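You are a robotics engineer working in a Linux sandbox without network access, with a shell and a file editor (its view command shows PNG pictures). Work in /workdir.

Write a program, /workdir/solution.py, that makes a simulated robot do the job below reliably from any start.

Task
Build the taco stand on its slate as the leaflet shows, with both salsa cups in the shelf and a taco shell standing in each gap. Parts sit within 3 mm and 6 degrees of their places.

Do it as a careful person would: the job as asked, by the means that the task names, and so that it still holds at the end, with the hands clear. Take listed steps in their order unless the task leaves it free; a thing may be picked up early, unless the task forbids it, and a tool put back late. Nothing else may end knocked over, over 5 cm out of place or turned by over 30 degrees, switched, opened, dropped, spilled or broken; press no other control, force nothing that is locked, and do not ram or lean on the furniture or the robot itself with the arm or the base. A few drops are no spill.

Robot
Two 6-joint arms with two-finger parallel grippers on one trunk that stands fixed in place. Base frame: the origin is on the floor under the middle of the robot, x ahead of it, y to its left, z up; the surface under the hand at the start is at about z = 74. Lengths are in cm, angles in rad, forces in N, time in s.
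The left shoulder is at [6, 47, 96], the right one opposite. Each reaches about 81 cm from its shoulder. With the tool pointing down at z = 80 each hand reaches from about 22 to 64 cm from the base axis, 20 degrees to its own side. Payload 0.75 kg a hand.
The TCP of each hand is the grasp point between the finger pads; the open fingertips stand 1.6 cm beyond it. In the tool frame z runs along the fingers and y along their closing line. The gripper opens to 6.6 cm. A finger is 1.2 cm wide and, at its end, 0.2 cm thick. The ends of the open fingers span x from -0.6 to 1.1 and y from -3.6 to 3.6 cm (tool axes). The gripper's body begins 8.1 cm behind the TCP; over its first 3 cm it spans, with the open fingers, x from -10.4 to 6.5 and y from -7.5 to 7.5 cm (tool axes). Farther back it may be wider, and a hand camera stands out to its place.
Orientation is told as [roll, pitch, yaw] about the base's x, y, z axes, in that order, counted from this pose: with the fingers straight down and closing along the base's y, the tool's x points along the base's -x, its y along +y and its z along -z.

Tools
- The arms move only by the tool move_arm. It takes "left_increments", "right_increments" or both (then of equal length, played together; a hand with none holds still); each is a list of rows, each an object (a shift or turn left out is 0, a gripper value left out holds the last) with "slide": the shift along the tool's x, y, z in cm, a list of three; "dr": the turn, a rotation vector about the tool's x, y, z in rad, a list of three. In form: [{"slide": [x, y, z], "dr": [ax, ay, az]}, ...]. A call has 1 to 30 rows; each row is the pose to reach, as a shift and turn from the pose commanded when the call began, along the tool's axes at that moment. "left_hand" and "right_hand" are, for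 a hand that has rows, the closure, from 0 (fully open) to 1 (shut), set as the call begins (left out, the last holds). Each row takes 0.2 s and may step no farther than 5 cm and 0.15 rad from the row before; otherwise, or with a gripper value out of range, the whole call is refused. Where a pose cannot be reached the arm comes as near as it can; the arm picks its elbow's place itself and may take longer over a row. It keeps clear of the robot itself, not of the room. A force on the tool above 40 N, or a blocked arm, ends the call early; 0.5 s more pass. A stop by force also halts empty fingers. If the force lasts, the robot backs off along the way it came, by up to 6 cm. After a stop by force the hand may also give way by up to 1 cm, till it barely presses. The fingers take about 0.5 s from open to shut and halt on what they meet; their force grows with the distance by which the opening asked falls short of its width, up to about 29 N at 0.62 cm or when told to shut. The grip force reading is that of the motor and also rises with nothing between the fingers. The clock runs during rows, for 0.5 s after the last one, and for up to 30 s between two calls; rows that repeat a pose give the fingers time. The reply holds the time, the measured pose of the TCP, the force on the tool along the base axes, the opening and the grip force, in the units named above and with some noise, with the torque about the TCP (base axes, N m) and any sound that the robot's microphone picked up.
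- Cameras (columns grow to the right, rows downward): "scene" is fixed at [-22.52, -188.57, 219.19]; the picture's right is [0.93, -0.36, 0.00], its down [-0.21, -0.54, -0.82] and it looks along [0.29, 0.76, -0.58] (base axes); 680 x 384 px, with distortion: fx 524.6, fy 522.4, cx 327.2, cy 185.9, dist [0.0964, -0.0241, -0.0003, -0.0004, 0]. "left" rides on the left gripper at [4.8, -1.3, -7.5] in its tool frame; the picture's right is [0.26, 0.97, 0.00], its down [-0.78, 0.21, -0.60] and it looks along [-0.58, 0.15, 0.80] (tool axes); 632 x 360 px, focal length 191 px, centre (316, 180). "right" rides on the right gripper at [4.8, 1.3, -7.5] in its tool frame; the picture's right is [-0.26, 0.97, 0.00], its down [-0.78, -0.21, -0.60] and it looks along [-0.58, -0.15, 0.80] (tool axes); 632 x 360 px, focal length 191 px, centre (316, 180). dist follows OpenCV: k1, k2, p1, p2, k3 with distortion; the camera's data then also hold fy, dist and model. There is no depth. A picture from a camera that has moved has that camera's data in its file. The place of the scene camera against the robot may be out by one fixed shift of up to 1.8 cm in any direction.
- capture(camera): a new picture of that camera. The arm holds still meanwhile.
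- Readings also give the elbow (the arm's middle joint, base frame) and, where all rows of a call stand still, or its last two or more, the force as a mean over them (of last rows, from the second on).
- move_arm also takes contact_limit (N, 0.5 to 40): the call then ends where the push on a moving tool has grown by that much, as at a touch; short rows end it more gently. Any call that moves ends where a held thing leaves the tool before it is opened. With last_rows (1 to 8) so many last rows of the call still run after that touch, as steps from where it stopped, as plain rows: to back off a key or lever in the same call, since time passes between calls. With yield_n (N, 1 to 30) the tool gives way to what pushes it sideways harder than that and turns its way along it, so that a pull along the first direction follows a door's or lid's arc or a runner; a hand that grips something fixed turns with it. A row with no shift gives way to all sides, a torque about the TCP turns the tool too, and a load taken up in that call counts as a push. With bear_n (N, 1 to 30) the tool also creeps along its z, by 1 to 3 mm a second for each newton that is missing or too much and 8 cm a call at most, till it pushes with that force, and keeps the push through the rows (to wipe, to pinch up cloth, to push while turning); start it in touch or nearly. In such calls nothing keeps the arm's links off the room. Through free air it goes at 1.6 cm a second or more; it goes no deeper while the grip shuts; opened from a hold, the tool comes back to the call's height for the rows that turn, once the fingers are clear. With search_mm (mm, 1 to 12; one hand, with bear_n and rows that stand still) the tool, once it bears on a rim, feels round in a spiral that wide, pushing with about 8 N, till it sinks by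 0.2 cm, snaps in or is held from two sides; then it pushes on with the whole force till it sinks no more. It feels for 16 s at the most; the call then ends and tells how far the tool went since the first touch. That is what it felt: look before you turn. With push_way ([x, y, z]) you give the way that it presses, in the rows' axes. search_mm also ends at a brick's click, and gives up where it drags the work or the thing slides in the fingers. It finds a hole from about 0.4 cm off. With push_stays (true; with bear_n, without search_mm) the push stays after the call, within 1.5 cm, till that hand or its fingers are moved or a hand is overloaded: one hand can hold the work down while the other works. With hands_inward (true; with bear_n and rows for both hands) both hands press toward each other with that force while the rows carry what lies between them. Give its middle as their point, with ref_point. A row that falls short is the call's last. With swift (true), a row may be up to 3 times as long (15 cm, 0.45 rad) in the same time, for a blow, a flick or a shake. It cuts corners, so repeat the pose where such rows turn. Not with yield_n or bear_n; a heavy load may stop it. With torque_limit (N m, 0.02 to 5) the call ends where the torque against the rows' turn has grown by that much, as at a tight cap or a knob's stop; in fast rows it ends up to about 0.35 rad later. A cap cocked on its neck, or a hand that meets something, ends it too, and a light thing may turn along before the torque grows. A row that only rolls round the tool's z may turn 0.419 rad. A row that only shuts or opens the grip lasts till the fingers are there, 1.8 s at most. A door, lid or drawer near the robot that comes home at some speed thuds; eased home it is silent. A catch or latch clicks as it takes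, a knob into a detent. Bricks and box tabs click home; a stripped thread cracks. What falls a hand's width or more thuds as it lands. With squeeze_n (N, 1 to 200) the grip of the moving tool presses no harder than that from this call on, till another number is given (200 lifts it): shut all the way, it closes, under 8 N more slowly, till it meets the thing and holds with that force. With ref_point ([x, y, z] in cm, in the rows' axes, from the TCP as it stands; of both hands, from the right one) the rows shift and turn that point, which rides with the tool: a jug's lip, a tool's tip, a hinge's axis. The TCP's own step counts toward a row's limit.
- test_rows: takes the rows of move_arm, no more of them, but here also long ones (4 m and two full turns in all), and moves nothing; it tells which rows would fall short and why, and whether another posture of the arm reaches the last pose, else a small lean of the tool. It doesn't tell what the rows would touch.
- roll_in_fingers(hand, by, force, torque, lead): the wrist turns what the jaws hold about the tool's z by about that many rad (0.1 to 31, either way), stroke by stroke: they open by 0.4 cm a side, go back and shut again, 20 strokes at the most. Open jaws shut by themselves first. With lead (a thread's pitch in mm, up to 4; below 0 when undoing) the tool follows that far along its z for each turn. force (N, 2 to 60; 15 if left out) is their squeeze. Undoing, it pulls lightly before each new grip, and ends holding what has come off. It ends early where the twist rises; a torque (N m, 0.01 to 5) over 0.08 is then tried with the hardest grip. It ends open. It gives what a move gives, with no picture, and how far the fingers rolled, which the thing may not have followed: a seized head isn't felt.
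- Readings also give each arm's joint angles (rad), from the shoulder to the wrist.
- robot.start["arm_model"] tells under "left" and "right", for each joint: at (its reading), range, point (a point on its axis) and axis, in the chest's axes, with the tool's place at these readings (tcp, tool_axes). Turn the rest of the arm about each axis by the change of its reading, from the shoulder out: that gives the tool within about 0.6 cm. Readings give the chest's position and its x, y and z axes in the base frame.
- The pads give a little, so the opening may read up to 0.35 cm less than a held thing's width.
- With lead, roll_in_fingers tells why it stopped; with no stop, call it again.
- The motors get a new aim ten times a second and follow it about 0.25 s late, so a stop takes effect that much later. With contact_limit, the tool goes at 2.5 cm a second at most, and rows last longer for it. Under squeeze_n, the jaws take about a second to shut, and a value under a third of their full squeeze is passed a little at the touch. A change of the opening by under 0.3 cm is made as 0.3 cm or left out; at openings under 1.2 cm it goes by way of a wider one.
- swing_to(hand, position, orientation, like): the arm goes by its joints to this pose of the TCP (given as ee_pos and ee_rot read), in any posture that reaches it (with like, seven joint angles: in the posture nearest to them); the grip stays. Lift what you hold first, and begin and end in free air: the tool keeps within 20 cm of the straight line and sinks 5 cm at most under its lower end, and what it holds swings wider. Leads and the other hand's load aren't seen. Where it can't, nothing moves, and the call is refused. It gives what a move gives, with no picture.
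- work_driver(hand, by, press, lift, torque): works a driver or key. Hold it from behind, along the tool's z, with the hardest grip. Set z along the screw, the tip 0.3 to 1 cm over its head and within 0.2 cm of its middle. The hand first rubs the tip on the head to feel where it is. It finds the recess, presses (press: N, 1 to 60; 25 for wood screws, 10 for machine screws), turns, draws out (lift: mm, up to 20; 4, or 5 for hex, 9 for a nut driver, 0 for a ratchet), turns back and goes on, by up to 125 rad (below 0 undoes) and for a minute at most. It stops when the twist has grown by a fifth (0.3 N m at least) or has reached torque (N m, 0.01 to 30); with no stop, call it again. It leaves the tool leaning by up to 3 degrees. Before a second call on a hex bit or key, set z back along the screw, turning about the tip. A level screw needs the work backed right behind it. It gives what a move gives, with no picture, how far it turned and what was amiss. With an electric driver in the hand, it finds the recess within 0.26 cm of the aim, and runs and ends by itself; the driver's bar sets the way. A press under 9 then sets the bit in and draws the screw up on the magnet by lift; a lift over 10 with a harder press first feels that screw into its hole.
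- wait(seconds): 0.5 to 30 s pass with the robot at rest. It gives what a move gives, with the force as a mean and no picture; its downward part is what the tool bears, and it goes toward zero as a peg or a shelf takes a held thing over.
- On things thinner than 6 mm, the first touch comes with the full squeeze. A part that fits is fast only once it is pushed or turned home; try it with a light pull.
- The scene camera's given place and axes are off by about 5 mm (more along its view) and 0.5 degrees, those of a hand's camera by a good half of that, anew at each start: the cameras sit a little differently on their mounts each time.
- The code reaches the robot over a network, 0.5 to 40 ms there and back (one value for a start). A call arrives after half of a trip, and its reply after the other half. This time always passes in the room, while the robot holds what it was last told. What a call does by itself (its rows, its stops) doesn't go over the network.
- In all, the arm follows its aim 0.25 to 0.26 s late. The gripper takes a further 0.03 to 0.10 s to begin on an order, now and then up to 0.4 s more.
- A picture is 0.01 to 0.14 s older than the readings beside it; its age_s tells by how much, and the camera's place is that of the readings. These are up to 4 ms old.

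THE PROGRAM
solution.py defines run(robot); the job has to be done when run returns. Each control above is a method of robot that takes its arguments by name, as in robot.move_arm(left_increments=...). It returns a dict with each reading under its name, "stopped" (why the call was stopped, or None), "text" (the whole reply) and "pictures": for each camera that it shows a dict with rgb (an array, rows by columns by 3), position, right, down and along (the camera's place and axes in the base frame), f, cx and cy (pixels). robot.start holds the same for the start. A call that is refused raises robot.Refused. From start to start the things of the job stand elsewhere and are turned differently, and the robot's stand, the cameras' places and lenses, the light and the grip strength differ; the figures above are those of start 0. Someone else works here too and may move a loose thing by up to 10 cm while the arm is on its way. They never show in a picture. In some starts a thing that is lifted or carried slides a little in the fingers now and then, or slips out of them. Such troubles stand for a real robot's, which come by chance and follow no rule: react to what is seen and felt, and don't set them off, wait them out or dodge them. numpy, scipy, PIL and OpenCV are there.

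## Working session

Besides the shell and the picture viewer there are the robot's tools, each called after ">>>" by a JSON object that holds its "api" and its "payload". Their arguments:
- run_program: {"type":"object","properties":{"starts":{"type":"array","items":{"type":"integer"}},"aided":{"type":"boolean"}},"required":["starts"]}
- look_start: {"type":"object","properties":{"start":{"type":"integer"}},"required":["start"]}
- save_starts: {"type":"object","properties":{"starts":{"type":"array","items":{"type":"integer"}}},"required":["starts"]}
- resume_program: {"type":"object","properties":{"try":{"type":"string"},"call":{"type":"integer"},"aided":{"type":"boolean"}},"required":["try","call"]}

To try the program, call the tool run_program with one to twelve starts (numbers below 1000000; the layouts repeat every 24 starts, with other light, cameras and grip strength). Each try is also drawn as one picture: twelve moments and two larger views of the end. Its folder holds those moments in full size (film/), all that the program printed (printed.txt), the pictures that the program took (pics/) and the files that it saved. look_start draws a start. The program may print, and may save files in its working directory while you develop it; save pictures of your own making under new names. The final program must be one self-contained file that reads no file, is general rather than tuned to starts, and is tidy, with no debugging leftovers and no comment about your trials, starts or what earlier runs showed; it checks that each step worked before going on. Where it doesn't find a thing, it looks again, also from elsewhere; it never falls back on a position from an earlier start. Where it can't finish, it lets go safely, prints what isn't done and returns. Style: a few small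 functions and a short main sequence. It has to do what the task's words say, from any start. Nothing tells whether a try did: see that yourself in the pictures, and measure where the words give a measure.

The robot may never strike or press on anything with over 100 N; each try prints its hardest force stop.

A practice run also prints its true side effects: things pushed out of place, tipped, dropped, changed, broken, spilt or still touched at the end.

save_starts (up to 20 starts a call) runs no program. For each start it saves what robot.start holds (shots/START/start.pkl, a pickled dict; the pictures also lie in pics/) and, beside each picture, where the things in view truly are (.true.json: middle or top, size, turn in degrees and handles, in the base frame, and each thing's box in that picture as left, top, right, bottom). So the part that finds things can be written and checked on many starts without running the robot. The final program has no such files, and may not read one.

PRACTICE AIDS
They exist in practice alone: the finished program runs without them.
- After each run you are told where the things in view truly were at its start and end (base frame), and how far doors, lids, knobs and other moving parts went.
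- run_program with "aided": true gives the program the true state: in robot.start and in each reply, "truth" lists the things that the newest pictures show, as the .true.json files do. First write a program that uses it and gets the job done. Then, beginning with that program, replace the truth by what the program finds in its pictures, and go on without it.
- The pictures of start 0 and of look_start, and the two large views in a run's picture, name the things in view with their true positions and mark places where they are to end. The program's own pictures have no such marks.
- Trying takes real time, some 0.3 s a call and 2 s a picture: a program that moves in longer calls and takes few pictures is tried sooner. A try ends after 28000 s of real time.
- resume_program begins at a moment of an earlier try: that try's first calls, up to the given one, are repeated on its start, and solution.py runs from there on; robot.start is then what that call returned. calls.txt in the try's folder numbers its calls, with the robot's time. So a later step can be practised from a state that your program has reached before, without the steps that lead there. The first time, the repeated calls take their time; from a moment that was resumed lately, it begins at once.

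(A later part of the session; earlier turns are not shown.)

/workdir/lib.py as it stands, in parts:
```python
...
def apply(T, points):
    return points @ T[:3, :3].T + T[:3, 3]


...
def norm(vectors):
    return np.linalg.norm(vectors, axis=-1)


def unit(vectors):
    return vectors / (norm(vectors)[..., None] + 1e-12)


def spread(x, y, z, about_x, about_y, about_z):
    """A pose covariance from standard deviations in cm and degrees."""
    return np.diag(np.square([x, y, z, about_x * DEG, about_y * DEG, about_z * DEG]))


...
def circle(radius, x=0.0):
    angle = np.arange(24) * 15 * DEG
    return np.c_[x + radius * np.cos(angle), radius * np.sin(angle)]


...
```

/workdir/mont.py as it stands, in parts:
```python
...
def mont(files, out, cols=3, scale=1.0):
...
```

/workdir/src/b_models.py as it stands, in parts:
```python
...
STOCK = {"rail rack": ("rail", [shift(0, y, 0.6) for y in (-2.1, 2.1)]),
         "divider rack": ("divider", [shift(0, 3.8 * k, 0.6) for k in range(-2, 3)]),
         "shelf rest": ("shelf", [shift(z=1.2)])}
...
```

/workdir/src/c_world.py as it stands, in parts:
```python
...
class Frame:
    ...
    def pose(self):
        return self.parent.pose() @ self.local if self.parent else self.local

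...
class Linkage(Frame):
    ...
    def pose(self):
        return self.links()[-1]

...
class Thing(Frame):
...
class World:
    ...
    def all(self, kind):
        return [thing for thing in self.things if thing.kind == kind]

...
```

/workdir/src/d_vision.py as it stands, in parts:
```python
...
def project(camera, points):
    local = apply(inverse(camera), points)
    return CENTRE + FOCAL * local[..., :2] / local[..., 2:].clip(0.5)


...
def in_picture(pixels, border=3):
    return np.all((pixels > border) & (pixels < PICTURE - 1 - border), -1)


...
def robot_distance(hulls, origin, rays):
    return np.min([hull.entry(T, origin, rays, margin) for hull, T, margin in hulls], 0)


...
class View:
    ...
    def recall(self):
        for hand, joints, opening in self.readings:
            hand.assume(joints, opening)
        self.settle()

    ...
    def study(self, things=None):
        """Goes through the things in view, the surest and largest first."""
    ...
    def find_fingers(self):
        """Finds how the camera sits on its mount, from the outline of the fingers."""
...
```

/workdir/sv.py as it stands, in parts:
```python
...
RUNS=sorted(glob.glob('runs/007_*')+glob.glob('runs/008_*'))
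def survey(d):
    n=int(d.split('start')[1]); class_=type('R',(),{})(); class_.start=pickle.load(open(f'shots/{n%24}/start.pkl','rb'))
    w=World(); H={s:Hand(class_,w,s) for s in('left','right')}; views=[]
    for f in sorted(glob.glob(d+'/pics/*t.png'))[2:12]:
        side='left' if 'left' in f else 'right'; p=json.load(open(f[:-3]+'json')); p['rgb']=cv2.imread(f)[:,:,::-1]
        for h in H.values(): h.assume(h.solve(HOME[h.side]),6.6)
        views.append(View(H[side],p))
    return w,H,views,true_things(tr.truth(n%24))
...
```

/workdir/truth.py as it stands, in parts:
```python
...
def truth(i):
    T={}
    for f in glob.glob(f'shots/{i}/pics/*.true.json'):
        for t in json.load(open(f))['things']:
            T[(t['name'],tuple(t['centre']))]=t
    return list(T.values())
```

```bash
cd /workdir && cat src/c_world.py src/d_vision.py
```

```text
# ---------------------------------------------------------------- what is known about the room

class Frame:
    """An uncertain pose that rides on a parent frame. It takes six places in the world's covariance."""

    def __init__(self, world, parent, local, doubt):
        self.world, self.block = world, slice(len(world.cov), len(world.cov) + 6)
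        world.cov = np.pad(world.cov, (0, 6))
        world.frames.append(self)
        self.reset(parent, local, doubt)

    def reset(self, parent, local, doubt):
        self.parent, self.local = parent, local
        self.world.cov[self.block] = self.world.cov[:, self.block] = 0
        self.loosen(doubt)

    def attach(self, parent, doubt):
        self.reset(parent, (inverse(parent.pose()) if parent else EYE) @ self.pose(), doubt)

    def loosen(self, doubt):
        self.world.cov[self.block, self.block] += doubt

    def fade(self, keep, doubt):
        self.local = blend(EYE, self.local, keep)
        self.world.cov[self.block] *= keep
        self.world.cov[:, self.block] *= keep
        self.loosen((1 - keep ** 2) * doubt)

    def pose(self):
        return self.parent.pose() @ self.local if self.parent else self.local

    def motions(self):
        return adjoint(self.pose())

    def jacobian(self):
        J = self.parent.jacobian() if self.parent else np.zeros((6, len(self.world.cov)))
        J[:, self.block] = self.motions()
        return J

    def correct(self, step):
        self.local = self.local @ from_twist(step)


class Linkage(Frame):
    """An arm's six joints: what they read, and by how much they truly differ from that."""

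    def __init__(self, world, base, side, doubt):
        super().__init__(world, base, EYE, doubt)
        self.side, self.reading, self.offsets = side, np.zeros(6), np.zeros(6)

    def links(self, joints=None):
        joints = self.reading if joints is None else joints
        return [self.parent.pose() @ frame for frame in link_frames(self.side, joints + self.offsets)]

    def pose(self):
        return self.links()[-1]

    def motions(self):
        links = np.array(self.links())
        axes = links[range(6), :3, JOINT_AXES]
        return np.c_[np.cross(links[:, :3, 3], axes), axes].T

    def correct(self, step):
        self.offsets = self.offsets + step


class Thing(Frame):
    def __init__(self, world, kind, parent, local, doubt):
        super().__init__(world, parent, local, doubt)
        self.kind, self.shape = kind, SHAPES[kind]
        world.things.append(self)

    def body(self):
        return self.shape, self.pose()

    def points(self):
        return apply(self.pose(), self.shape.points)


class World:
    def __init__(self):
        self.cov, self.frames, self.things, self.hands = np.zeros((0, 0)), [], [], []

    def all(self, kind):
        return [thing for thing in self.things if thing.kind == kind]

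    def relation(self, frame, other):
        """How the frame moves against the other one with each unknown, and the covariance of that."""
        G = adjoint(inverse(frame.pose())) @ (frame.jacobian() - other.jacobian())
        return G, G @ self.cov @ G.T

    def absorb(self, G, doubt, twist, information):
        """Kalman update with a relation that was found to be off by the twist."""
        cross = self.cov @ G.T
        step = cross @ np.linalg.solve(doubt, twist)
        self.cov -= cross @ np.linalg.solve(np.eye(6) + information @ doubt, information) @ cross.T
        self.cov = (self.cov + self.cov.T) / 2
        for frame in self.frames:
            frame.correct(step[frame.block])


# ---------------------------------------------------------------- matching models to a picture

Edges = namedtuple("Edges", "points pixels normals contrast")
Match = namedtuple("Match", "twist information quality count")
TO_PAINT = np.array([[0, 1, 0], [1, -1, 0], [0, -1, 1.0]])
CHROMA_WEIGHT = np.array([1, 2.5, 2.5])
MODEL_DOUBT = spread(0.015, 0.015, 0.015, 0.08, 0.08, 0.08)
GROUP_DOUBT = spread(0.15, 0.15, 0.15, 1, 1, 1)
GOOD_MATCH = 0.33


def project(camera, points):
    local = apply(inverse(camera), points)
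    return CENTRE + FOCAL * local[..., :2] / local[..., 2:].clip(0.5)


def rays_through(camera, pixels):
    return unit(np.c_[(pixels - CENTRE) / FOCAL, np.ones(len(pixels))] @ camera[:3, :3].T)


def in_picture(pixels, border=3):
    return np.all((pixels > border) & (pixels < PICTURE - 1 - border), -1)


def cast(bodies, origin, rays):
    """The distance to the first of the bodies along each ray, and the paint seen there."""
    nearest, paint = np.full(len(rays), np.inf), np.zeros((len(rays), 3))
    for shape, T in bodies:
        towards = apply(T, shape.middle) - origin
        near = np.flatnonzero(towards @ towards - (rays @ towards) ** 2 < shape.radius ** 2)
        for solid in shape.solids if len(near) else []:
            index, distance, upward = solid.hit(T, origin, rays[near])
            closer = distance < nearest[near[index]]
            index = near[index[closer]]
            top, side = solid.paint[:2]
            nearest[index], paint[index] = distance[closer], solid.paint[1:]
            paint[index, 0] += (top - side) * upward[closer].clip(0)
    return nearest, paint


def robot_distance(hulls, origin, rays):
    return np.min([hull.entry(T, origin, rays, margin) for hull, T, margin in hulls], 0)


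def outline_points(shape, T, origin, most):
    """Evenly spread points on those edges of a body that may show, with the edges' directions."""
    ends, faces = apply(T, shape.edges[:, :2]), shape.edges[:, 2:] @ T[:3, :3].T
    facing = np.sum((origin - ends[:, :1]) * faces, 2) > 0
    ends = ends[facing.any(1) & ((np.sum(faces[:, 0] * faces[:, 1], 1) < 0.9) | ~facing.all(1))]
    sizes = np.r_[0, np.cumsum(FOCAL * norm(unit(ends[:, 1] - origin) - unit(ends[:, 0] - origin)))]
    place = np.interp(np.arange(1, sizes[-1], max(2.5, sizes[-1] / most)), sizes, np.arange(len(sizes)))
    ends = ends[place.astype(int)]
    return ends[:, 0] + (place % 1)[:, None] * (ends[:, 1] - ends[:, 0]), unit(ends[:, 1] - ends[:, 0])


def visible_edges(camera, targets, bodies, hulls):
    """Where the camera should see edges of the targets, and the change of paint across them."""
    origin = camera[:3, 3]
    points, ways = map(np.concatenate, zip(*(outline_points(*body, origin, 900 / len(targets) ** 0.5) for body in targets)))
    pixels = project(camera, points)
    keep = in_picture(pixels) & ((points - origin) @ camera[:3, 2] > 1)
    points, ways, pixels = points[keep], ways[keep], pixels[keep]
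    rays = unit(points - origin)
    keep = np.minimum(cast(bodies, origin, rays)[0], robot_distance(hulls, origin, rays)) > norm(points - origin) - 0.05
    points, ways, pixels = points[keep], ways[keep], pixels[keep]
    normals = unit(project(camera, points + 0.01 * ways) - pixels)[:, ::-1] * [1, -1]
    sides = [cast(bodies, origin, rays_through(camera, pixels + way * 0.8 * normals))[1] for way in (1, -1)]
    contrast = (sides[0] - sides[1]) * CHROMA_WEIGHT
    return Edges(*(values[norm(contrast) > 0.15] for values in (points, pixels, normals, contrast)))


def edge_jacobian(camera, frame, edges):
    """How far each edge moves along its normal, in pixels, with a twist of the frame."""
    local = apply(inverse(camera), edges.points)
    slope = np.c_[edges.normals, -np.sum(edges.normals * local[:, :2], 1) / local[:, 2]] * FOCAL / local[:, 2:]
    slope = slope @ camera[:3, :3].T @ frame[:3, :3]
    return np.c_[slope, np.cross(apply(inverse(frame), edges.points), slope)]


def edge_response(rgb, edges, reach):
    """Across each edge in half pixels: the strength of the expected change of paint, and a score from 0 to 1."""
    line = edges.pixels[:, None] + edges.normals[:, None] * np.arange(-reach - 1, reach + 1.1, 0.5)[:, None]
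    beside = edges.normals[:, None, ::-1] * [1, -1]
    colour = sum(cv2.remap(rgb, (line + k * beside).astype(np.float32), None, cv2.INTER_LINEAR,
                           borderMode=cv2.BORDER_REPLICATE) for k in (-1, 0, 1)) / 3
    change = (colour[:, 4:] - colour[:, :-4]) / (cv2.blur(colour, (13, 1))[:, 2:-2] + 6) @ TO_PAINT.T * CHROMA_WEIGHT
    strength = np.sum(change * unit(edges.contrast)[:, None], 2).clip(0)
    agreement = strength ** 2 / (np.sum(change ** 2, 2) + 1e-4)
    return strength, strength / (strength + 0.25 * norm(edges.contrast)[:, None]) * agreement ** 2


def coarse_step(rgb, edges, J, twist, doubt, leeway, blur):
    """Searches widely for the twist that brings most edges onto matching ones in the picture."""
    reach = int(min(4 * blur + 2, 45))
    score = cv2.GaussianBlur(edge_response(rgb, edges, reach)[1], (0, 1), blur / 2 + 0.6)
    random, mean, strictness = np.random.default_rng(0), np.zeros(6), np.linalg.inv(doubt)
    for _ in range(6):
        steps = mean + random.standard_normal((700, 6)) @ np.linalg.cholesky(leeway).T
        columns = np.clip(np.rint(2 * (steps @ J.T + reach)).astype(int), 0, 4 * reach)
        unlikely = np.sum((twist + steps) @ strictness * (twist + steps), 1)
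        best = steps[np.argsort(0.002 * unlikely - score[np.arange(len(J)), columns].mean(1))[:50]]
        mean, leeway = best.mean(0), 1.3 * np.cov(best.T) + 0.02 * leeway
    return mean


def fine_step(rgb, edges, J, twist, doubt):
    """Least squares onto the nearest matching edges."""
    strength, score = edge_response(rgb, edges, 4)
    before, here, after = strength[:, :-2], strength[:, 1:-1], strength[:, 2:]
    places = np.arange(-3.5, 3.6, 0.5) + 0.25 * ((before - after) / (before - 2 * here + after - 1e-9)).clip(-1, 1)
    peaks = score[:, 1:-1] * ((here >= before) & (here > after))
    step, strictness, rows = np.zeros(6), np.linalg.inv(doubt), np.arange(len(J))
    for width in (2.0, 1.5, 1.0, 1.0, 1.0):
        weights = peaks * np.exp(-0.5 * ((places - (J @ step)[:, None]) / width) ** 2)
        weight, place = weights.max(1), places[rows, weights.argmax(1)]
        information = J.T @ (J * weight[:, None])
        step = np.linalg.solve(information + strictness, J.T @ (weight * place) - strictness @ twist)
    return step, information, weight.mean()


def match_edges(rgb, camera, frame, doubt, edges_after):
    """Finds the twist of a frame that fits the picture; edges_after(motion) gives the edges that ride with it."""
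    twist, leeway, found = np.zeros(6), doubt, None
    for _ in range(7):
        moved = frame @ from_twist(twist)
        edges = edges_after(moved @ inverse(frame))
        if len(edges.points) < 15:
            return None
        edges = Edges(*(values[::len(edges.points) // 300 + 1] for values in edges))
        J = edge_jacobian(camera, moved, edges)
        blur = np.sqrt(np.mean(np.sum(J @ leeway * J, 1)))
        if blur > 1.3 and not found:
            step = coarse_step(rgb, edges, J, twist, doubt, leeway, blur)
            leeway = np.linalg.inv(np.linalg.inv(leeway) + J.T @ J / len(J) * 40 / blur ** 2)
            twist = to_twist(from_twist(twist) @ from_twist(step))
            continue
        step, information, quality = fine_step(rgb, edges, J, twist, doubt)
        twist = to_twist(from_twist(twist) @ from_twist(step))
        found = Match(twist, information, quality, len(J))
        if np.std(J @ step) < 0.4:
            break
    return found


class View:
    """A picture of a hand camera, with the readings of both arms at its time."""

    def __init__(self, hand, picture):
        self.hand, self.world, self.rgb = hand, hand.world, picture["rgb"].astype(np.float32)
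        hand.assume(solve_joints(hand.side, camera_reading(picture) @ inverse(MOUNTS[hand.side])), hand.opening)
        self.readings = [(h, h.joints, h.opening) for h in self.world.hands]
        self.matches = {}
        self.recall()

    def recall(self):
        for hand, joints, opening in self.readings:
            hand.assume(joints, opening)
        self.settle()

    def settle(self):
        self.camera = self.hand.camera.pose()
        self.hulls = [(hull, T, 0.12) for hull, T in self.hand.hulls()[:4]] + [
            (hull, T, 0.4) for hand in self.world.hands if hand is not self.hand for hull, T in hand.hulls()]

    def match(self, frame, targets, others, doubt):
        def edges_after(motion):
            moved = [(shape, motion @ T) for shape, T in targets]
            return visible_edges(self.camera, moved, moved + others, self.hulls)
        return match_edges(self.rgb, self.camera, frame, doubt, edges_after)

    def refine(self, things, model_doubt):
        """Matches things that move with the first of them, and takes a good match into the world."""
        G, doubt = self.world.relation(things[0], self.hand.camera)
        others = [thing.body() for thing in self.world.things if thing not in things]
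        found = self.match(things[0].pose(), [thing.body() for thing in things], others, doubt + model_doubt)
        if found and found.quality > GOOD_MATCH:
            self.world.absorb(G, doubt + model_doubt, found.twist, found.information)
            self.settle()
        return found

    def study(self, things=None):
        """Goes through the things in view, the surest and largest first."""
        def rank(thing):
            doubt = self.world.relation(thing, self.hand.camera)[1]
            seen = in_picture(project(self.camera, thing.points()[::20])).mean()
            return -seen * thing.shape.radius / np.sqrt(np.trace(doubt[:3, :3]) + 25 * np.trace(doubt[3:, 3:]))
        for thing in sorted(things or self.world.things, key=rank):
            riders = [other for other in self.world.things if other.parent is thing]
            if riders and np.trace(self.world.relation(thing, self.hand.camera)[1]) > 0.2:
                self.refine([thing] + riders, GROUP_DOUBT)
            self.matches[thing] = self.refine([thing], MODEL_DOUBT)
        return self

    def find_fingers(self):
        """Finds how the camera sits on its mount, from the outline of the fingers."""
        tool = self.hand.tool.pose()

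        def edges_after(motion):
            parts = []
            for frame in finger_frames(self.hand.opening):
                corners = apply(motion @ tool @ frame, FINGER[0].corners)
                pixels = project(self.camera, corners)
                ring = ConvexHull(pixels).vertices
                for a, b in zip(ring, np.roll(ring, -1)):
                    tip, root = sorted((a, b))
                    if tip < 4 and norm(pixels[a] - pixels[b]) > 8:
                        points = corners[tip] + np.linspace(0.1, 0.7, 20 if root >= 4 else 6)[:, None] * (corners[root] - corners[tip])
                        outward = unit(pixels[b] - pixels[a])[::-1] * [1, -1]
                        parts.append((points, project(self.camera, points), np.tile(outward, (len(points), 1)),
                                      np.tile([1.0, 0, 0], (len(points), 1))))
            return Edges(*map(np.concatenate, zip(*parts)))
        G, doubt = self.world.relation(self.hand.tool, self.hand.camera)
        found = match_edges(self.rgb, self.camera, tool, doubt + MODEL_DOUBT, edges_after)
        if found and found.quality > 0.5:
            self.world.absorb(G, doubt + MODEL_DOUBT, found.twist, found.information)
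            self.settle()
        return found
```

```bash
cd /workdir && cat src/e_hand.py devlog.py logs.py exp1.py sv.py t1.py build.sh lag.py fake.py
```

```text
# ---------------------------------------------------------------- moving an arm

FRICTION_LAG = np.array([0.17, 1.0, 0.45, 0.3, 0.25, 0.3]) * DEG
JOINT_DOUBT = np.diag(np.square(np.array([1.2, 1.2, 1.2, 2.0, 1.5, 2.0]) * DEG))
BASE_DOUBT = spread(0.3, 0.3, 0.3, 0.3, 0.3, 0.2)
POSTURE_DOUBT = spread(0.12, 0.12, 0.1, 0.3, 0.3, 0.3)
MOUNT_DOUBT = spread(0.3, 0.3, 0.3, 0.3, 0.3, 0.3)


class Hand:
    """One arm. It is steered joint by joint, with a lead that makes up for friction and sag."""

    def __init__(self, robot, world, side):
        self.robot, self.world, self.side = robot, world, side
        base = Frame(world, None, shift(*SHOULDERS[side]), BASE_DOUBT)
        floor = Frame(world, base, shift(*-SHOULDERS[side]), np.zeros((6, 6)))
        self.linkage = Linkage(world, floor, side, JOINT_DOUBT)
        self.tool = Frame(world, self.linkage, EYE, POSTURE_DOUBT)
        self.camera = Frame(world, self.tool, MOUNTS[side], MOUNT_DOUBT)
        self.read(robot.start)
        self.command = self.joints.copy()
        self.command[1] = np.pi - self.command[2] - self.command[4]
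        self.sag, self.friction = self.command - self.joints, FRICTION_LAG.copy()
        world.hands.append(self)

    @property
    def joints(self):
        return self.linkage.reading

    def read(self, reply):
        self.assume(solve_joints(self.side, tool_reading(reply, self.side)), reply[self.side + "_gripper_width"])
        self.force = np.array(reply[self.side + "_wrist_force"])

    def assume(self, joints, opening):
        """Takes on new readings. What was learnt about the last posture fades with the way moved."""
        self.tool.fade(np.exp(-norm(joints - self.joints) / 0.5), POSTURE_DOUBT)
        self.linkage.reading, self.opening = joints, opening

    def solve(self, tool):
        nominal = inverse(self.linkage.parent.pose()) @ tool @ inverse(self.tool.local)
        return solve_joints(self.side, nominal) - self.linkage.offsets

    def reaches(self, tool):
        joints = self.solve(tool)
        return bool(np.all((joints > JOINT_LOW) & (joints < JOINT_HIGH)))

    def tool_at(self, joints):
        return self.linkage.links(joints)[-1] @ self.tool.local

    def hulls(self):
        return gripper_hulls(self.tool.pose(), self.opening) + [(FOREARM_HULL, self.linkage.links()[2])]

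    def send(self, commands, **options):
        """Plays joint commands as rows, thirty to a call."""
        for first in range(0, len(commands), 30):
            origin = inverse(link_frames(self.side, self.command)[-1])
            twists = [to_twist(origin @ link_frames(self.side, c)[-1]) for c in commands[first:first + 30]]
            rows = [{"slide": t[:3].tolist(), "dr": t[3:].tolist()} for t in twists]
            reply = self.robot.move_arm(**{self.side + "_increments": rows}, **options)
            self.command = commands[first:first + 30][-1]
            for hand in self.world.hands:
                hand.read(reply)
            if reply["stopped"] or norm(self.command - self.joints) > 0.25:
                self.command = self.joints + self.sag
                raise Trouble(f"the {self.side} arm was stopped: {reply['stopped']}")

    def follow(self, path, step=2.5, learn=True):
        """Goes through joint waypoints in rows of at most about `step` cm."""
        lead, ways, last, commands = self.command - self.joints, np.zeros(6), self.joints, [self.command]
        for joints in path:
            moving = abs(joints - last) > 0.06 * DEG
            ways = np.where(moving, np.sign(joints - last), ways)
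            lead = np.where(moving, self.sag + ways * self.friction, lead)
            start = last + lead if len(commands) == 1 else commands[-1]
            last = np.where(moving, joints, last)
            commands += self.rows_between(start, last + lead, step)
        first = self.rows_between(commands[0], commands[1], 4.5)
        self.send(first + commands[2:] + commands[-1:])
        if learn:
            miss = np.clip(last - self.joints, -DEG, DEG) * abs(ways)
            self.sag += 0.6 * miss
            self.friction = np.clip(self.friction + 0.15 * miss * ways, 0.4 * FRICTION_LAG, 1.8 * FRICTION_LAG)

    def rows_between(self, start, end, step):
        ends = [link_frames(self.side, joints)[-1] for joints in np.linspace(start, end, 5)]
        twists = np.array([to_twist(inverse(a) @ b) for a, b in zip(ends, ends[1:])])
        count = 4.4 * max(norm(twists[:, :3]).max() / step, norm(twists[:, 3:]).max() / min(0.14, 0.05 * step))
        return list(np.linspace(start, end, int(count) + 2)[1:])

    def line(self, goal, step=1.0, learn=True):
        """Moves the tool straight to the goal."""
        start = self.tool.pose()
        count = int(norm(goal[:3, 3] - start[:3, 3]) / 2.0) + 1
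        self.follow([self.solve(blend(start, goal, (k + 1) / count)) for k in range(count)], step, learn)

    def grip(self, opening, squeeze=200):
        self.send([self.command] * (3 if opening == 0 else 1), squeeze_n=squeeze,
                  **{self.side + "_hand": float(np.clip(1 - opening / FULL_OPENING, 0, 1))})


# ================= development wrapper (not part of the final program)
import pickle, time, traceback
class Recorder:
    def __init__(s, robot):
        s.robot, s.Refused, s.log, s.t0, s.notes = robot, robot.Refused, [], time.time(), []
        s.start = s.last = robot.start; s.truth = robot.start.get('truth'); s.log.append(('start', {}, s.pack(robot.start))); s.now = 0
    def pack(s, r):
        r = dict(r)
        if r.get('pictures'):
            r['pictures'] = {k: {**p, 'rgb': None} for k, p in r['pictures'].items()}
        return r
    def __getattr__(s, name):
        def call(**kw):
            r = getattr(s.robot, name)(**kw); s.log.append((name, kw, s.pack(r)))
            if r.get('truth'): s.truth = r['truth']
            s.now = r.get('time_s', s.now); s.last = r
            return r
        return call
REC = None
OFFLINE = False
def note(*a):
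    line = ('[%d %.0fs] ' % (len(REC.log) - 1, REC.now) if REC else '') + ' '.join(map(str, a))
    if REC: REC.notes.append(line)
    if OFFLINE or not REC: print(line)
_run = run
def run(robot):
    global REC
    np.set_printoptions(precision=2, suppress=True, linewidth=200)
    REC = Recorder(robot)
    try: _run(REC)
    except Exception: print(traceback.format_exc()[-600:]); note(traceback.format_exc())
    print('calls', len(REC.log), 'wall %.0f sim %.0f' % (time.time() - REC.t0, REC.now))
    if not OFFLINE:
        with open('log.pkl', 'wb') as f: pickle.dump(REC.log, f)
        with open('notes.txt', 'w') as f: f.write('\n'.join(REC.notes) + '\n')
import pickle,cv2,numpy as np,glob,re
def load(d,pics=True):
    L=pickle.load(open(d+'/log.pkl','rb'))
    if pics:
        files={k:sorted(glob.glob(f'{d}/pics/*_{k}.png'),key=lambda f:int(f.split('/')[-1].split('_')[0])) for k in('left','right','scene')}
        for n,kw,r in L:
            for k,p in (r.get('pictures') or {}).items(): p['file']=files[k].pop(0) if files[k] else None
    return L
def pic(p): return {**p,'rgb':cv2.imread(p['file'])[:,:,::-1].copy()}
def up(p): return cv2.rotate(cv2.imread(p['file']),cv2.ROTATE_180)


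def camera_pose(eye, target, row=65):
    """Camera at `eye` that sees `target` in the free strip, upright."""
    ahead = unit(np.array(target, float) - eye)
    right = unit(np.cross([0, 0, 1.0], ahead)) if False else unit(np.array([0, 1.0, 0]) - ahead * ahead[1])
    return pose_of(np.c_[right, np.cross(ahead, right), ahead], eye) @ turn("x", np.arctan2(row - CENTRE[1], FOCAL))

SURVEY = {"left": [((36, 26, 106), (30, 26, 74)), ((40, 24, 106), (46, 24, 74)), ((44, 28, 106), (60, 28, 74)), ((40, 8, 104), (51, 6, 74))],
          "right": [((38, -14, 106), (31, -14, 74)), ((40, -12, 105), (51, -10, 74)), ((46, -26, 106), (64, -26, 74)), ((48, -52, 106), (64, -52, 74)), ((42, -44, 106), (47, -44, 74)), ((36, -46, 106), (31, -46, 74))]}
HOME = {side: shift(34, y, 102) @ turn("y", -0.3) @ TOOL_DOWN for side, y in (("left", 36), ("right", -36))}

def run(robot):
    world = World(); L, R = Hand(robot, world, "left"), Hand(robot, world, "right")
    def go(h, T, again=0):
        assert h.reaches(T), (h.side, T, h.solve(T))
        q = h.solve(T)
        for k in range(1 + again):
            h.follow([q], 4.0)
            note(h.side, k, 'miss deg', (q - h.joints) / DEG, 'pos', (T - h.tool.pose())[:3, 3], 'sag', h.sag / DEG, 'fr', h.friction / DEG)
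    go(R, HOME['right'])
    for h in (L, R):
        for eye, target in SURVEY[h.side]:
            go(h, camera_pose(eye, target) @ inverse(h.camera.local), 2 if h is L else 0)
            robot.capture(camera=h.side)
        go(h, HOME[h.side])
    def tool(p, az, tilt, roll=0): return shift(*p) @ turn('z', az * DEG) @ turn('y', -tilt * DEG) @ turn('z', roll * DEG) @ TOOL_DOWN
    go(R, tool((42, -20, 92), 80, 75))
    for k, (az, tilt, roll) in enumerate([(0, 0, 0), (0, 60, 0), (-90, 0, 0), (-90, 60, 0), (0, 0, 45), (60, 10, 0)]):
        T = tool((42, 6, 88 if tilt < 30 else 92), az, tilt, roll)
        if L.reaches(T):
            go(L, T); robot.capture(camera='right')
            if k in (0, 2): L.grip(1.0); robot.capture(camera='right'); L.grip(6.6)
        else: note('no reach', k)
# recorded surveys -> world with views
from lib import *
from logs import *
from mont import mont
import json, truth as tr
np.set_printoptions(precision=2,suppress=True,linewidth=200)
KIND={'slate base':'slate','slotted rail':'rail','green divider':'divider','red cup shelf':'shelf','salsa cup':'cup','taco shell':'shell'}
def true_things(truth):
    return [(KIND[t['name']],shift(t['centre'][0],t['centre'][1],t['foot_top_z'][0])@turn('z',(t['yaw']+(90 if KIND[t['name']] in('shelf','shell') else 0))*DEG)) for t in truth if t['name'] in KIND]
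HOME = {side: shift(34, y, 102) @ turn("y", -0.3) @ TOOL_DOWN for side, y in (("left", 36), ("right", -36))}
RUNS=sorted(glob.glob('runs/007_*')+glob.glob('runs/008_*'))
def survey(d):
    n=int(d.split('start')[1]); class_=type('R',(),{})(); class_.start=pickle.load(open(f'shots/{n%24}/start.pkl','rb'))
    w=World(); H={s:Hand(class_,w,s) for s in('left','right')}; views=[]
    for f in sorted(glob.glob(d+'/pics/*t.png'))[2:12]:
        side='left' if 'left' in f else 'right'; p=json.load(open(f[:-3]+'json')); p['rgb']=cv2.imread(f)[:,:,::-1]
        for h in H.values(): h.assume(h.solve(HOME[h.side]),6.6)
        views.append(View(H[side],p))
    return w,H,views,true_things(tr.truth(n%24))
def draw(v,things=None,scale=1.5):
    im=cv2.resize(v.rgb[:,:,::-1].astype(np.uint8),None,fx=scale,fy=scale,interpolation=cv2.INTER_CUBIC)
    B=[t.body() for t in v.world.things]
    for t in things or v.world.things:
        e=visible_edges(v.camera,[t.body()],B,v.hulls); m=v.matches.get(t)
        for u in e.pixels: cv2.circle(im,tuple(int(x) for x in np.round(((u+.5)*scale-.5)*8)),5,(255,0,255) if m and m.quality>GOOD_MATCH else (0,255,255),-1,cv2.LINE_AA,3)
    return cv2.rotate(im,cv2.ROTATE_180)
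from sv import *
import time,sys
rng=np.random.default_rng(1)
for d in RUNS[int(sys.argv[1]):int(sys.argv[2])]:
    w,H,views,TT=survey(d); t0=time.time()
    for v in (views[0],views[4]):
        v.recall(); f=v.find_fingers(); print(d[-2:],'fingers %.2f'%f.quality,to_twist(inverse(MOUNTS[v.hand.side])@v.hand.camera.local)[:3])
    T=[T for k,T in TT if k=='slate'][0]
    slate=Thing(w,'slate',None,T@shift(*rng.normal(0,1,2))@turn('z',rng.normal(0,.05)),spread(1.5,1.5,.02,.05,.05,5))
    for i in (5,3,4,1,2,0,6,7,8,9):
        v=views[i]; v.recall(); v.study(); m=v.matches[slate]; print(m and '%d:%.2f/%d'%(i,m.quality,m.count),end=' ')
    print('err',to_twist(inverse(T)@slate.pose()),time.time()-t0)
    things=[]
    for k,T in TT:
        if k!='slate': things.append((Thing(w,k,None,T@shift(*rng.normal(0,.4,2))@turn('z',rng.normal(0,.05)),spread(.6,.6,.03,.3,.3,5)),T))
    for i in (5,3,4,1,2,0,6,7,8,9):
        v=views[i]; v.recall(); v.study(); print(i,' '.join('%s%.2f'%(t.kind[:3],m.quality) for t,m in v.matches.items() if m))
    for t,T in things: e=to_twist(inverse(T)@t.pose()); print(t.kind,t.pose()[:3,3]-T[:3,3],e[3:]/DEG)
    print(time.time()-t0,[h.linkage.offsets/DEG for h in H.values()])
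    ims=[]
    for i in(0,4,5,9): views[i].recall(); views[i].study(); ims.append(draw(views[i]))
    mont(ims,'tmp/m.png',2)
#!/bin/bash
# build.sh files...  -> solution.py
cd /workdir; cat "$@" > solution.py; python -m py_compile solution.py
from solution import *
from logs import *
np.set_printoptions(precision=2,suppress=True,linewidth=200)
D=[]
def torque(side,q):
    F=np.array(link_frames(side,q)); P=F[:,:3,3]; A=F[range(6),:3,JOINT_AXES]
    ms=[(1,(P[1]+P[2])/2,.8),(2,(P[2]+P[3])/2,.75),(5,P[3]+F[5,:3,:3]@[-.6,0,8],.85)]
    return np.array([sum(m*9.81*np.cross(c-P[j],[0,0,-1])@A[j]/100 for k,c,m in ms if k>=j) for j in range(6)])
for d in sorted(glob.glob('runs/008_*')):
    L=load(d,False); st=L[0][2]
    for side in('left','right'):
        q=solve_joints(side,tool_reading(st,side)); c=q.copy(); c[1]=np.pi-c[2]-c[4]; T=link_frames(side,c)[-1]
        print(d[-2:],side,st[side+'_ee_rot'],np.degrees(to_twist(T@TOOL_DOWN)[3:]),end=' ')
        ms=[]
        for n,kw,r in L[1:]:
            if n=='move_arm':
                last=r
                rows=kw.get(side+'_increments')
                if rows:
                    T=T@from_twist(np.r_[rows[-1]['slide'],rows[-1]['dr']]); c=solve_joints(side,T); q2=solve_joints(side,tool_reading(r,side))
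                    D.append((int(d[-2:])*2+(side=='left'),*(c-q2),*(q2-q),*torque(side,q2),*q2)); q=q2
            elif side in r['pictures']: ms.append(to_twist(inverse(tool_reading(last,side))@camera_reading(r['pictures'][side])))
        m0=to_twist(inverse(tool_reading(st,side))@camera_reading(st['pictures'][side]))
        print(np.mean(ms,0)[:3]-m0[:3],np.std(ms,0)[:3],np.degrees(np.std(ms,0)[3:]))
D=np.array(D)
for j in range(6):
    lag=np.degrees(D[:,1+j]); dq=np.degrees(D[:,7+j]); g=D[:,13+j]; m=abs(dq)>1
    X=np.c_[np.ones(m.sum()),np.sign(dq[m]),g[m],np.sign(dq[m])*abs(g[m])]; w=np.linalg.lstsq(X,lag[m],rcond=None)[0]; r=lag[m]-X@w
    ids=D[m,0]; per=np.array([r[ids==i].mean() for i in ids])
    print(j,m.sum(),w,'rms',r.std(),'within arm',(r-per).std(),'g range',g.min(),g.max())
    # periodic part
    best=[]
    for f in np.arange(2,400,.25):
        s=0
        for i in set(ids):
            k=ids==i; s+=abs(((r-per)[k]*np.exp(1j*f*D[m,19+j][k])).sum())**2/k.sum()
        best.append((s/len(set(ids))/(r-per).var(),f))
    print('   ',np.array(sorted(best)[-3:]).ravel())
# kinematic stand-in for quick syntax checks
import pickle, numpy as np, sys
import solution as S
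class Fake:
    class Refused(Exception): pass
    replay=True
    def __init__(s,i=0):
        s.start=pickle.load(open(f'shots/{i}/start.pkl','rb')); s.r=dict(s.start); s.T={k:S.tool_reading(s.start,k) for k in('left','right')}
    def move_arm(s,**kw):
        for k in s.T:
            rows=kw.get(k+'_increments')
            if rows:
                last=np.eye(4); assert len(rows)<=30
                for r in rows:
                    D=S.from_twist(np.r_[r['slide'],r['dr']]); t=S.to_twist(S.inverse(last)@D); last=D
                    assert S.norm(t[:3])<5 and S.norm(t[3:])<.15,t
                s.T[k]=s.T[k]@D; s.r['time_s']+=.5+.2*len(rows)
                s.r[k+'_ee_pos']=s.T[k][:3,3]; s.r[k+'_ee_rot']=S.Rotation.from_matrix((s.T[k]@S.TOOL_DOWN)[:3,:3]).as_euler('xyz')
        return {**s.r,'pictures':None}
    def capture(s,camera): return {'pictures':{camera:s.start['pictures'][camera]}}
if __name__=="__main__": S.OFFLINE=True; S.run(Fake())
```

View /workdir/tmp/m.png

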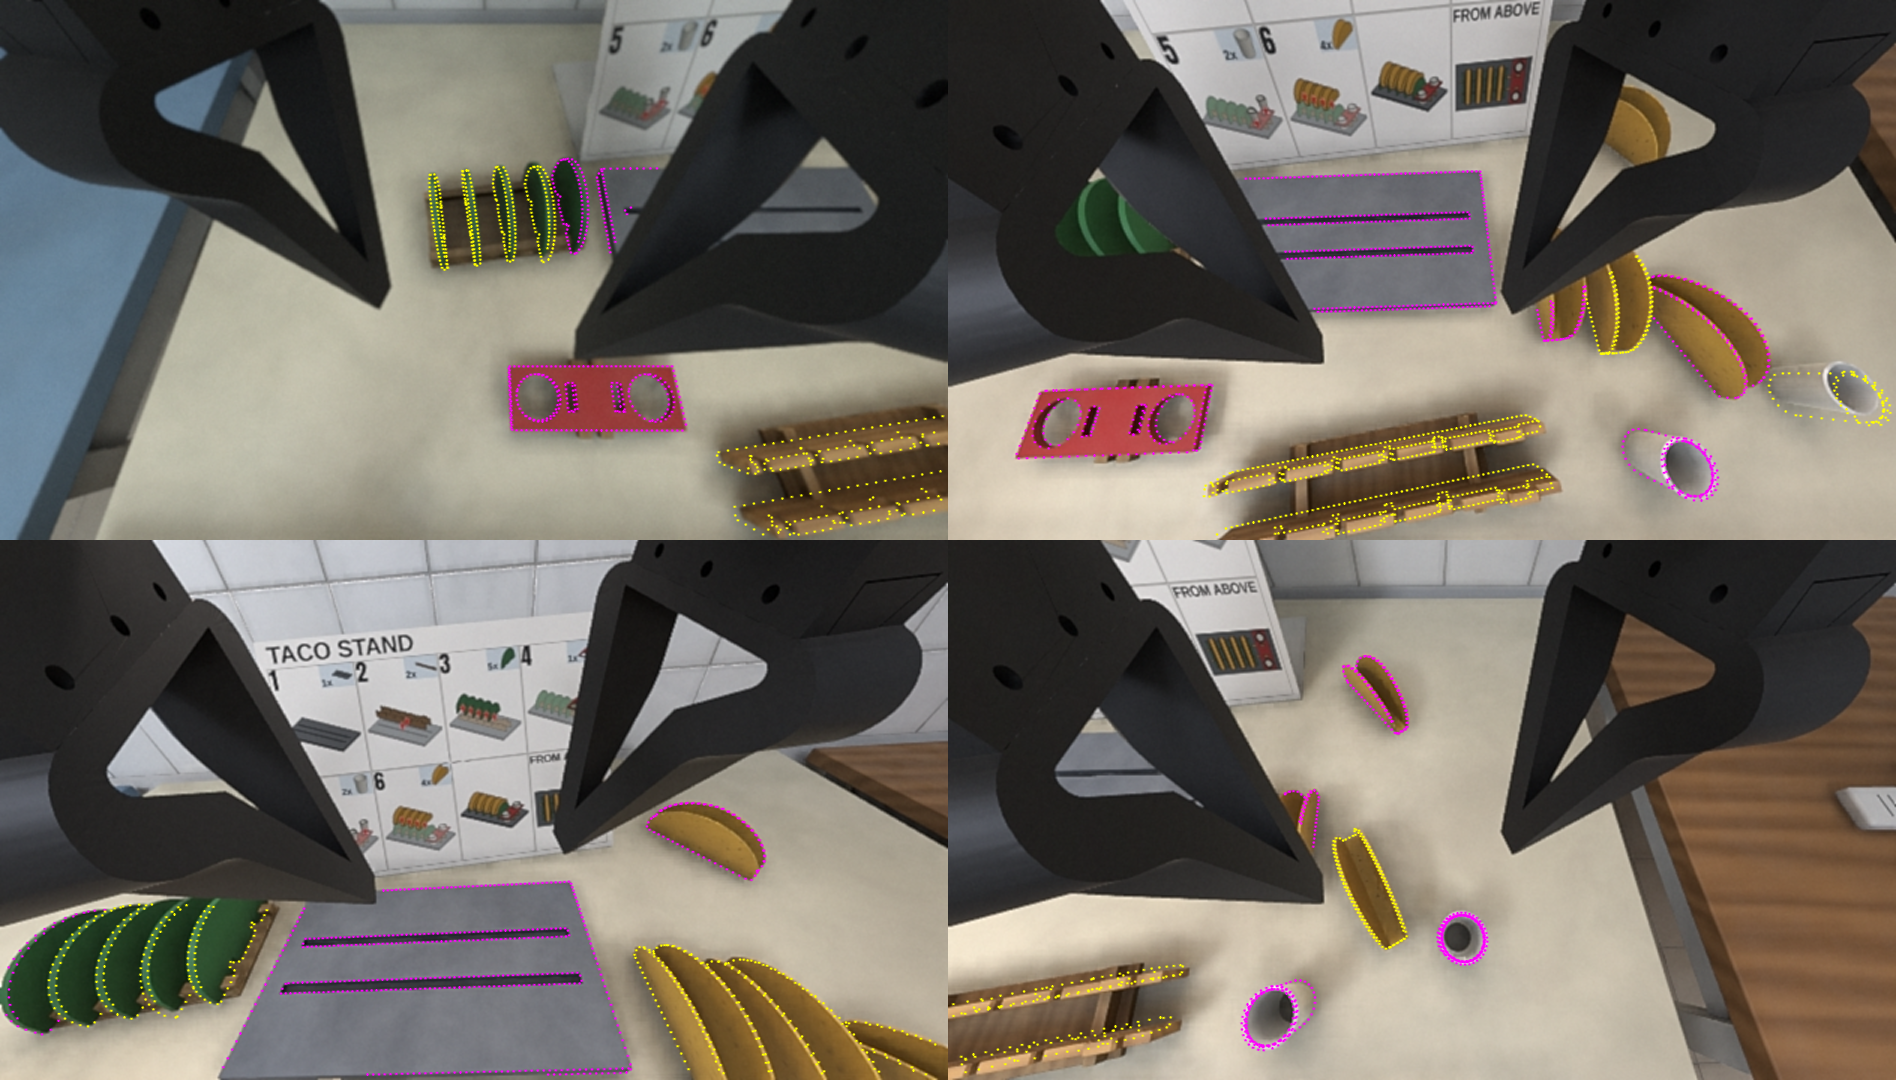

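View /workdir/start0/pics/000_scene.png

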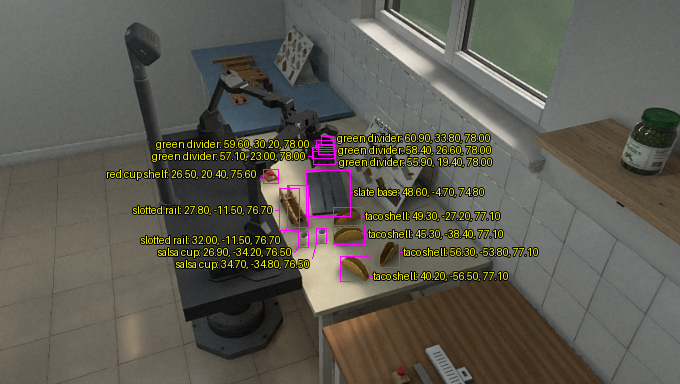

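```bash
cd /workdir && cat mont.py truth.py && ls runs && python -c "
import truth as t
for x in t.truth(0): print(x)"
```

```text
import sys, cv2, numpy as np
def mont(files, out, cols=3, scale=1.0):
    ims=[cv2.imread(f) if isinstance(f,str) else f for f in files]
    ims=[cv2.resize(i,None,fx=scale,fy=scale,interpolation=cv2.INTER_CUBIC if scale>1 else cv2.INTER_AREA) for i in ims]
    h=max(i.shape[0] for i in ims); w=max(i.shape[1] for i in ims)
    rows=(len(ims)+cols-1)//cols
    M=np.zeros((rows*h,cols*w,3),np.uint8)
    for k,i in enumerate(ims):
        M[(k//cols)*h:(k//cols)*h+i.shape[0],(k%cols)*w:(k%cols)*w+i.shape[1]]=i
    cv2.imwrite(out,M)
if __name__=='__main__':
    mont(sys.argv[4:],sys.argv[1],int(sys.argv[2]),float(sys.argv[3]))
import json,glob,pickle,numpy as np
def truth(i):
    T={}
    for f in glob.glob(f'shots/{i}/pics/*.true.json'):
        for t in json.load(open(f))['things']:
            T[(t['name'],tuple(t['centre']))]=t
    return list(T.values())
002_start1
004_start1
005_start14
006_start10
006_start21
006_start22
007_start24
007_start25
007_start26
007_start27
007_start28
007_start29
007_start30
007_start31
007_start32
007_start33
007_start34
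007_start35
008_start37
008_start40
008_start42
008_start43
008_start46
008_start47
{'name': 'slate base', 'centre': [48.6, -4.7, 74.8], 'size': [32.0, 17.0, 1.6], 'yaw': 76.0, 'tilt': 0, 'foot_top_z': [74.0, 75.6], 'box': [107, 36, 330, 205]}
{'name': 'slotted rail', 'centre': [27.8, -11.5, 76.7], 'size': [28.0, 0.8, 4.2], 'yaw': -91.0, 'tilt': 0, 'foot_top_z': [74.6, 78.8], 'box': [266, 0, 289, 8]}
{'name': 'slotted rail', 'centre': [32.0, -11.5, 76.7], 'size': [28.0, 0.8, 4.2], 'yaw': -91.0, 'tilt': 0, 'foot_top_z': [74.6, 78.8], 'box': [122, 0, 283, 51]}
{'name': 'green divider', 'centre': [60.9, 33.8, 78.0], 'size': [11.2, 0.6, 6.8], 'yaw': -19.0, 'tilt': 0, 'foot_top_z': [74.6, 81.4], 'box': [401, 211, 411, 229]}
{'name': 'green divider', 'centre': [59.6, 30.2, 78.0], 'size': [11.2, 0.6, 6.8], 'yaw': -19.0, 'tilt': 0, 'foot_top_z': [74.6, 81.4], 'box': [367, 206, 401, 240]}
{'name': 'green divider', 'centre': [58.4, 26.6, 78.0], 'size': [11.2, 0.6, 6.8], 'yaw': -19.0, 'tilt': 0, 'foot_top_z': [74.6, 81.4], 'box': [354, 215, 374, 235]}
{'name': 'green divider', 'centre': [57.1, 23.0, 78.0], 'size': [11.2, 0.6, 6.8], 'yaw': -19.0, 'tilt': 0, 'foot_top_z': [74.6, 81.4], 'box': [341, 192, 371, 229]}
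{'name': 'green divider', 'centre': [55.9, 19.4, 78.0], 'size': [11.2, 0.6, 6.8], 'yaw': -19.0, 'tilt': 0, 'foot_top_z': [74.6, 81.4], 'box': [326, 177, 362, 223]}
{'name': 'red cup shelf', 'centre': [26.5, 20.4, 75.6], 'size': [5.6, 16.0, 0.8], 'yaw': 9.0, 'tilt': 0, 'foot_top_z': [75.2, 76.0], 'box': [361, 0, 500, 70]}
{'name': 'salsa cup', 'centre': [26.9, -34.2, 76.5], 'size': [4.2, 4.2, 5.0], 'yaw': -31.0, 'tilt': 0, 'foot_top_z': [74.0, 79.0]}
{'name': 'salsa cup', 'centre': [34.7, -34.8, 76.5], 'size': [4.2, 4.2, 5.0], 'yaw': -85.0, 'tilt': 0, 'foot_top_z': [74.0, 79.0]}
{'name': 'taco shell', 'centre': [49.3, -27.2, 77.1], 'size': [3.4, 12.7, 6.2], 'yaw': -82.0, 'tilt': 0, 'foot_top_z': [74.0, 80.1], 'box': [9, 68, 99, 139]}
{'name': 'taco shell', 'centre': [56.3, -53.8, 77.1], 'size': [3.4, 12.7, 6.2], 'yaw': -54.0, 'tilt': 0, 'foot_top_z': [74.0, 80.1]}
{'name': 'taco shell', 'centre': [45.3, -38.4, 77.1], 'size': [3.4, 12.7, 6.2], 'yaw': 83.0, 'tilt': 0, 'foot_top_z': [74.0, 80.1]}
{'name': 'taco shell', 'centre': [40.2, -56.5, 77.1], 'size': [3.4, 12.7, 6.2], 'yaw': 24.0, 'tilt': 0, 'foot_top_z': [74.0, 80.1]}
{'name': 'shelf rest', 'centre': [26.5, 20.4, 74.6], 'size': [3.2, 7.2, 1.2], 'yaw': -81.0, 'tilt': 0, 'foot_top_z': [74.0, 75.2], 'box': [401, 0, 451, 70]}
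```

```bash
cd /workdir && cat > t2.py <<'EOF'
from sv import *
import sys
def build(d):
    w,H,views,TT=survey(d)
    for v in (views[0],views[4]): v.recall(); v.find_fingers()
    T=[T for k,T in TT if k=='slate'][0]
    slate=Thing(w,'slate',None,T,spread(.05,.05,.02,.05,.05,.5))
    for i in (5,3,4,1,2,0,6,7,8,9): views[i].recall(); views[i].study()
    for rack,(kind,places) in STOCK.items():
        Ts=[T for k,T in TT if k==kind]; C=Ts[0].copy(); C[:3,3]=np.mean([T[:3,3] for T in Ts],0); C[2,3]=74
        r=Thing(w,rack,None,C,spread(.1,.1,.02,.05,.05,1))
        for p in places: Thing(w,kind,r,p,spread(.05,.05,.02,.5,.3,.3))
    for k,T in TT:
        if k in('cup','shell'): Thing(w,k,None,T,spread(.1,.1,.02,.1,.1,1))
    for rep in range(2):
        for i in (5,3,4,1,2,0,6,7,8,9): views[i].recall(); views[i].study()
    return w,H,views,TT
if __name__=='__main__':
    ims=[]
    for d in RUNS[0:18:2]:
        w,H,views,TT=build(d); c=[]
        for v in views:
            v.recall(); v.study()
            for t in w.all('cup'):
                p=apply(t.pose(),np.array([0,0,2.5])); u=project(v.camera,p); r=unit(p-v.camera[:3,3])
                if in_picture(u,40) and robot_distance(v.hulls,v.camera[:3,3],r[None])[0]>99 and r[2]>-.8: c.append((norm(p-v.camera[:3,3]),v,t,p))
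        for _,v,t,p in sorted(c,key=lambda x:x[0])[:2]:
            v.recall(); v.study(); o=v.camera[:3,3]; a=unit(p-o); rt=unit(np.cross(a,[0,0,1.])); dn=np.cross(a,rt)
            g=(np.mgrid[:300,:240].T.transpose(1,0,2)[...,::-1]-[120,150])/35.; P=p+g[...,:1]*rt+g[...,1:]*dn
            im=cv2.remap(v.rgb[:,:,::-1].astype(np.uint8),project(v.camera,P).astype(np.float32),None,cv2.INTER_CUBIC)
            for r,z in((2.09,5),(1.6,0)):
                Q=apply(t.pose(),np.c_[circle(r),np.full(24,z)])-o; Q=Q*(norm(p-o)/(Q@a))[:,None]
                for q in Q: cv2.circle(im,(int(120+35*q@rt),int(150+35*q@dn)),1,(255,0,255),-1)
            ims.append(im)
        Q={}
        for v in views:
            for t,m in v.matches.items():
                if m and m.count>60: Q.setdefault(t.kind,[]).append(m.quality)
        print(d[-2:],' '.join('%s %.2f/%.2f'%(k[:3]+k[-1],np.quantile(q,.1),np.median(q)) for k,q in sorted(Q.items())))
    mont(ims,'tmp/m.png',6)
EOF
cat src/a_geometry.py src/b_models.py src/c_world.py src/d_vision.py src/e_hand.py > lib.py; time python t2.py
```

```text
24 cupp 0.23/0.28 divr 0.34/0.39 divk 0.22/0.27 rail 0.20/0.24 raik 0.40/0.43 shef 0.42/0.45 shel 0.31/0.35 slae 0.56/0.64
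26 cupp 0.38/0.40 divr 0.37/0.40 divk 0.26/0.29 rail 0.25/0.27 raik 0.42/0.43 shef 0.43/0.48 shel 0.27/0.31 slae 0.59/0.63
28 cupp 0.24/0.33 divr 0.33/0.38 divk 0.27/0.33 rail 0.22/0.30 raik 0.29/0.36 shef 0.35/0.56 shel 0.26/0.31 slae 0.46/0.59
30 cupp 0.36/0.38 divr 0.35/0.44 divk 0.25/0.28 rail 0.27/0.31 raik 0.25/0.34 shef 0.44/0.44 shel 0.29/0.34 slae 0.52/0.63
32 cupp 0.39/0.41 divr 0.29/0.32 divk 0.41/0.43 rail 0.19/0.23 raik 0.29/0.36 shef 0.39/0.39 shel 0.29/0.33 slae 0.46/0.61
34 cupp 0.40/0.44 divr 0.28/0.33 divk 0.31/0.32 rail 0.24/0.27 raik 0.25/0.30 shef 0.44/0.45 shel 0.30/0.34 slae 0.49/0.56
37 cupp 0.42/0.42 divr 0.31/0.35 divk 0.33/0.36 rail 0.23/0.25 raik 0.22/0.23 shef 0.60/0.60 shel 0.26/0.32 slae 0.56/0.63
42 cupp 0.31/0.36 divr 0.34/0.38 divk 0.25/0.30 rail 0.21/0.27 raik 0.26/0.41 shef 0.46/0.47 shel 0.25/0.28 slae 0.50/0.56
46 cupp 0.34/0.43 divr 0.40/0.44 divk 0.31/0.32 rail 0.24/0.29 raik 0.43/0.44 shef 0.47/0.49 shel 0.30/0.35 slae 0.58/0.64
real	0m17.817s
user	0m32.106s
sys	0m0.211s
```

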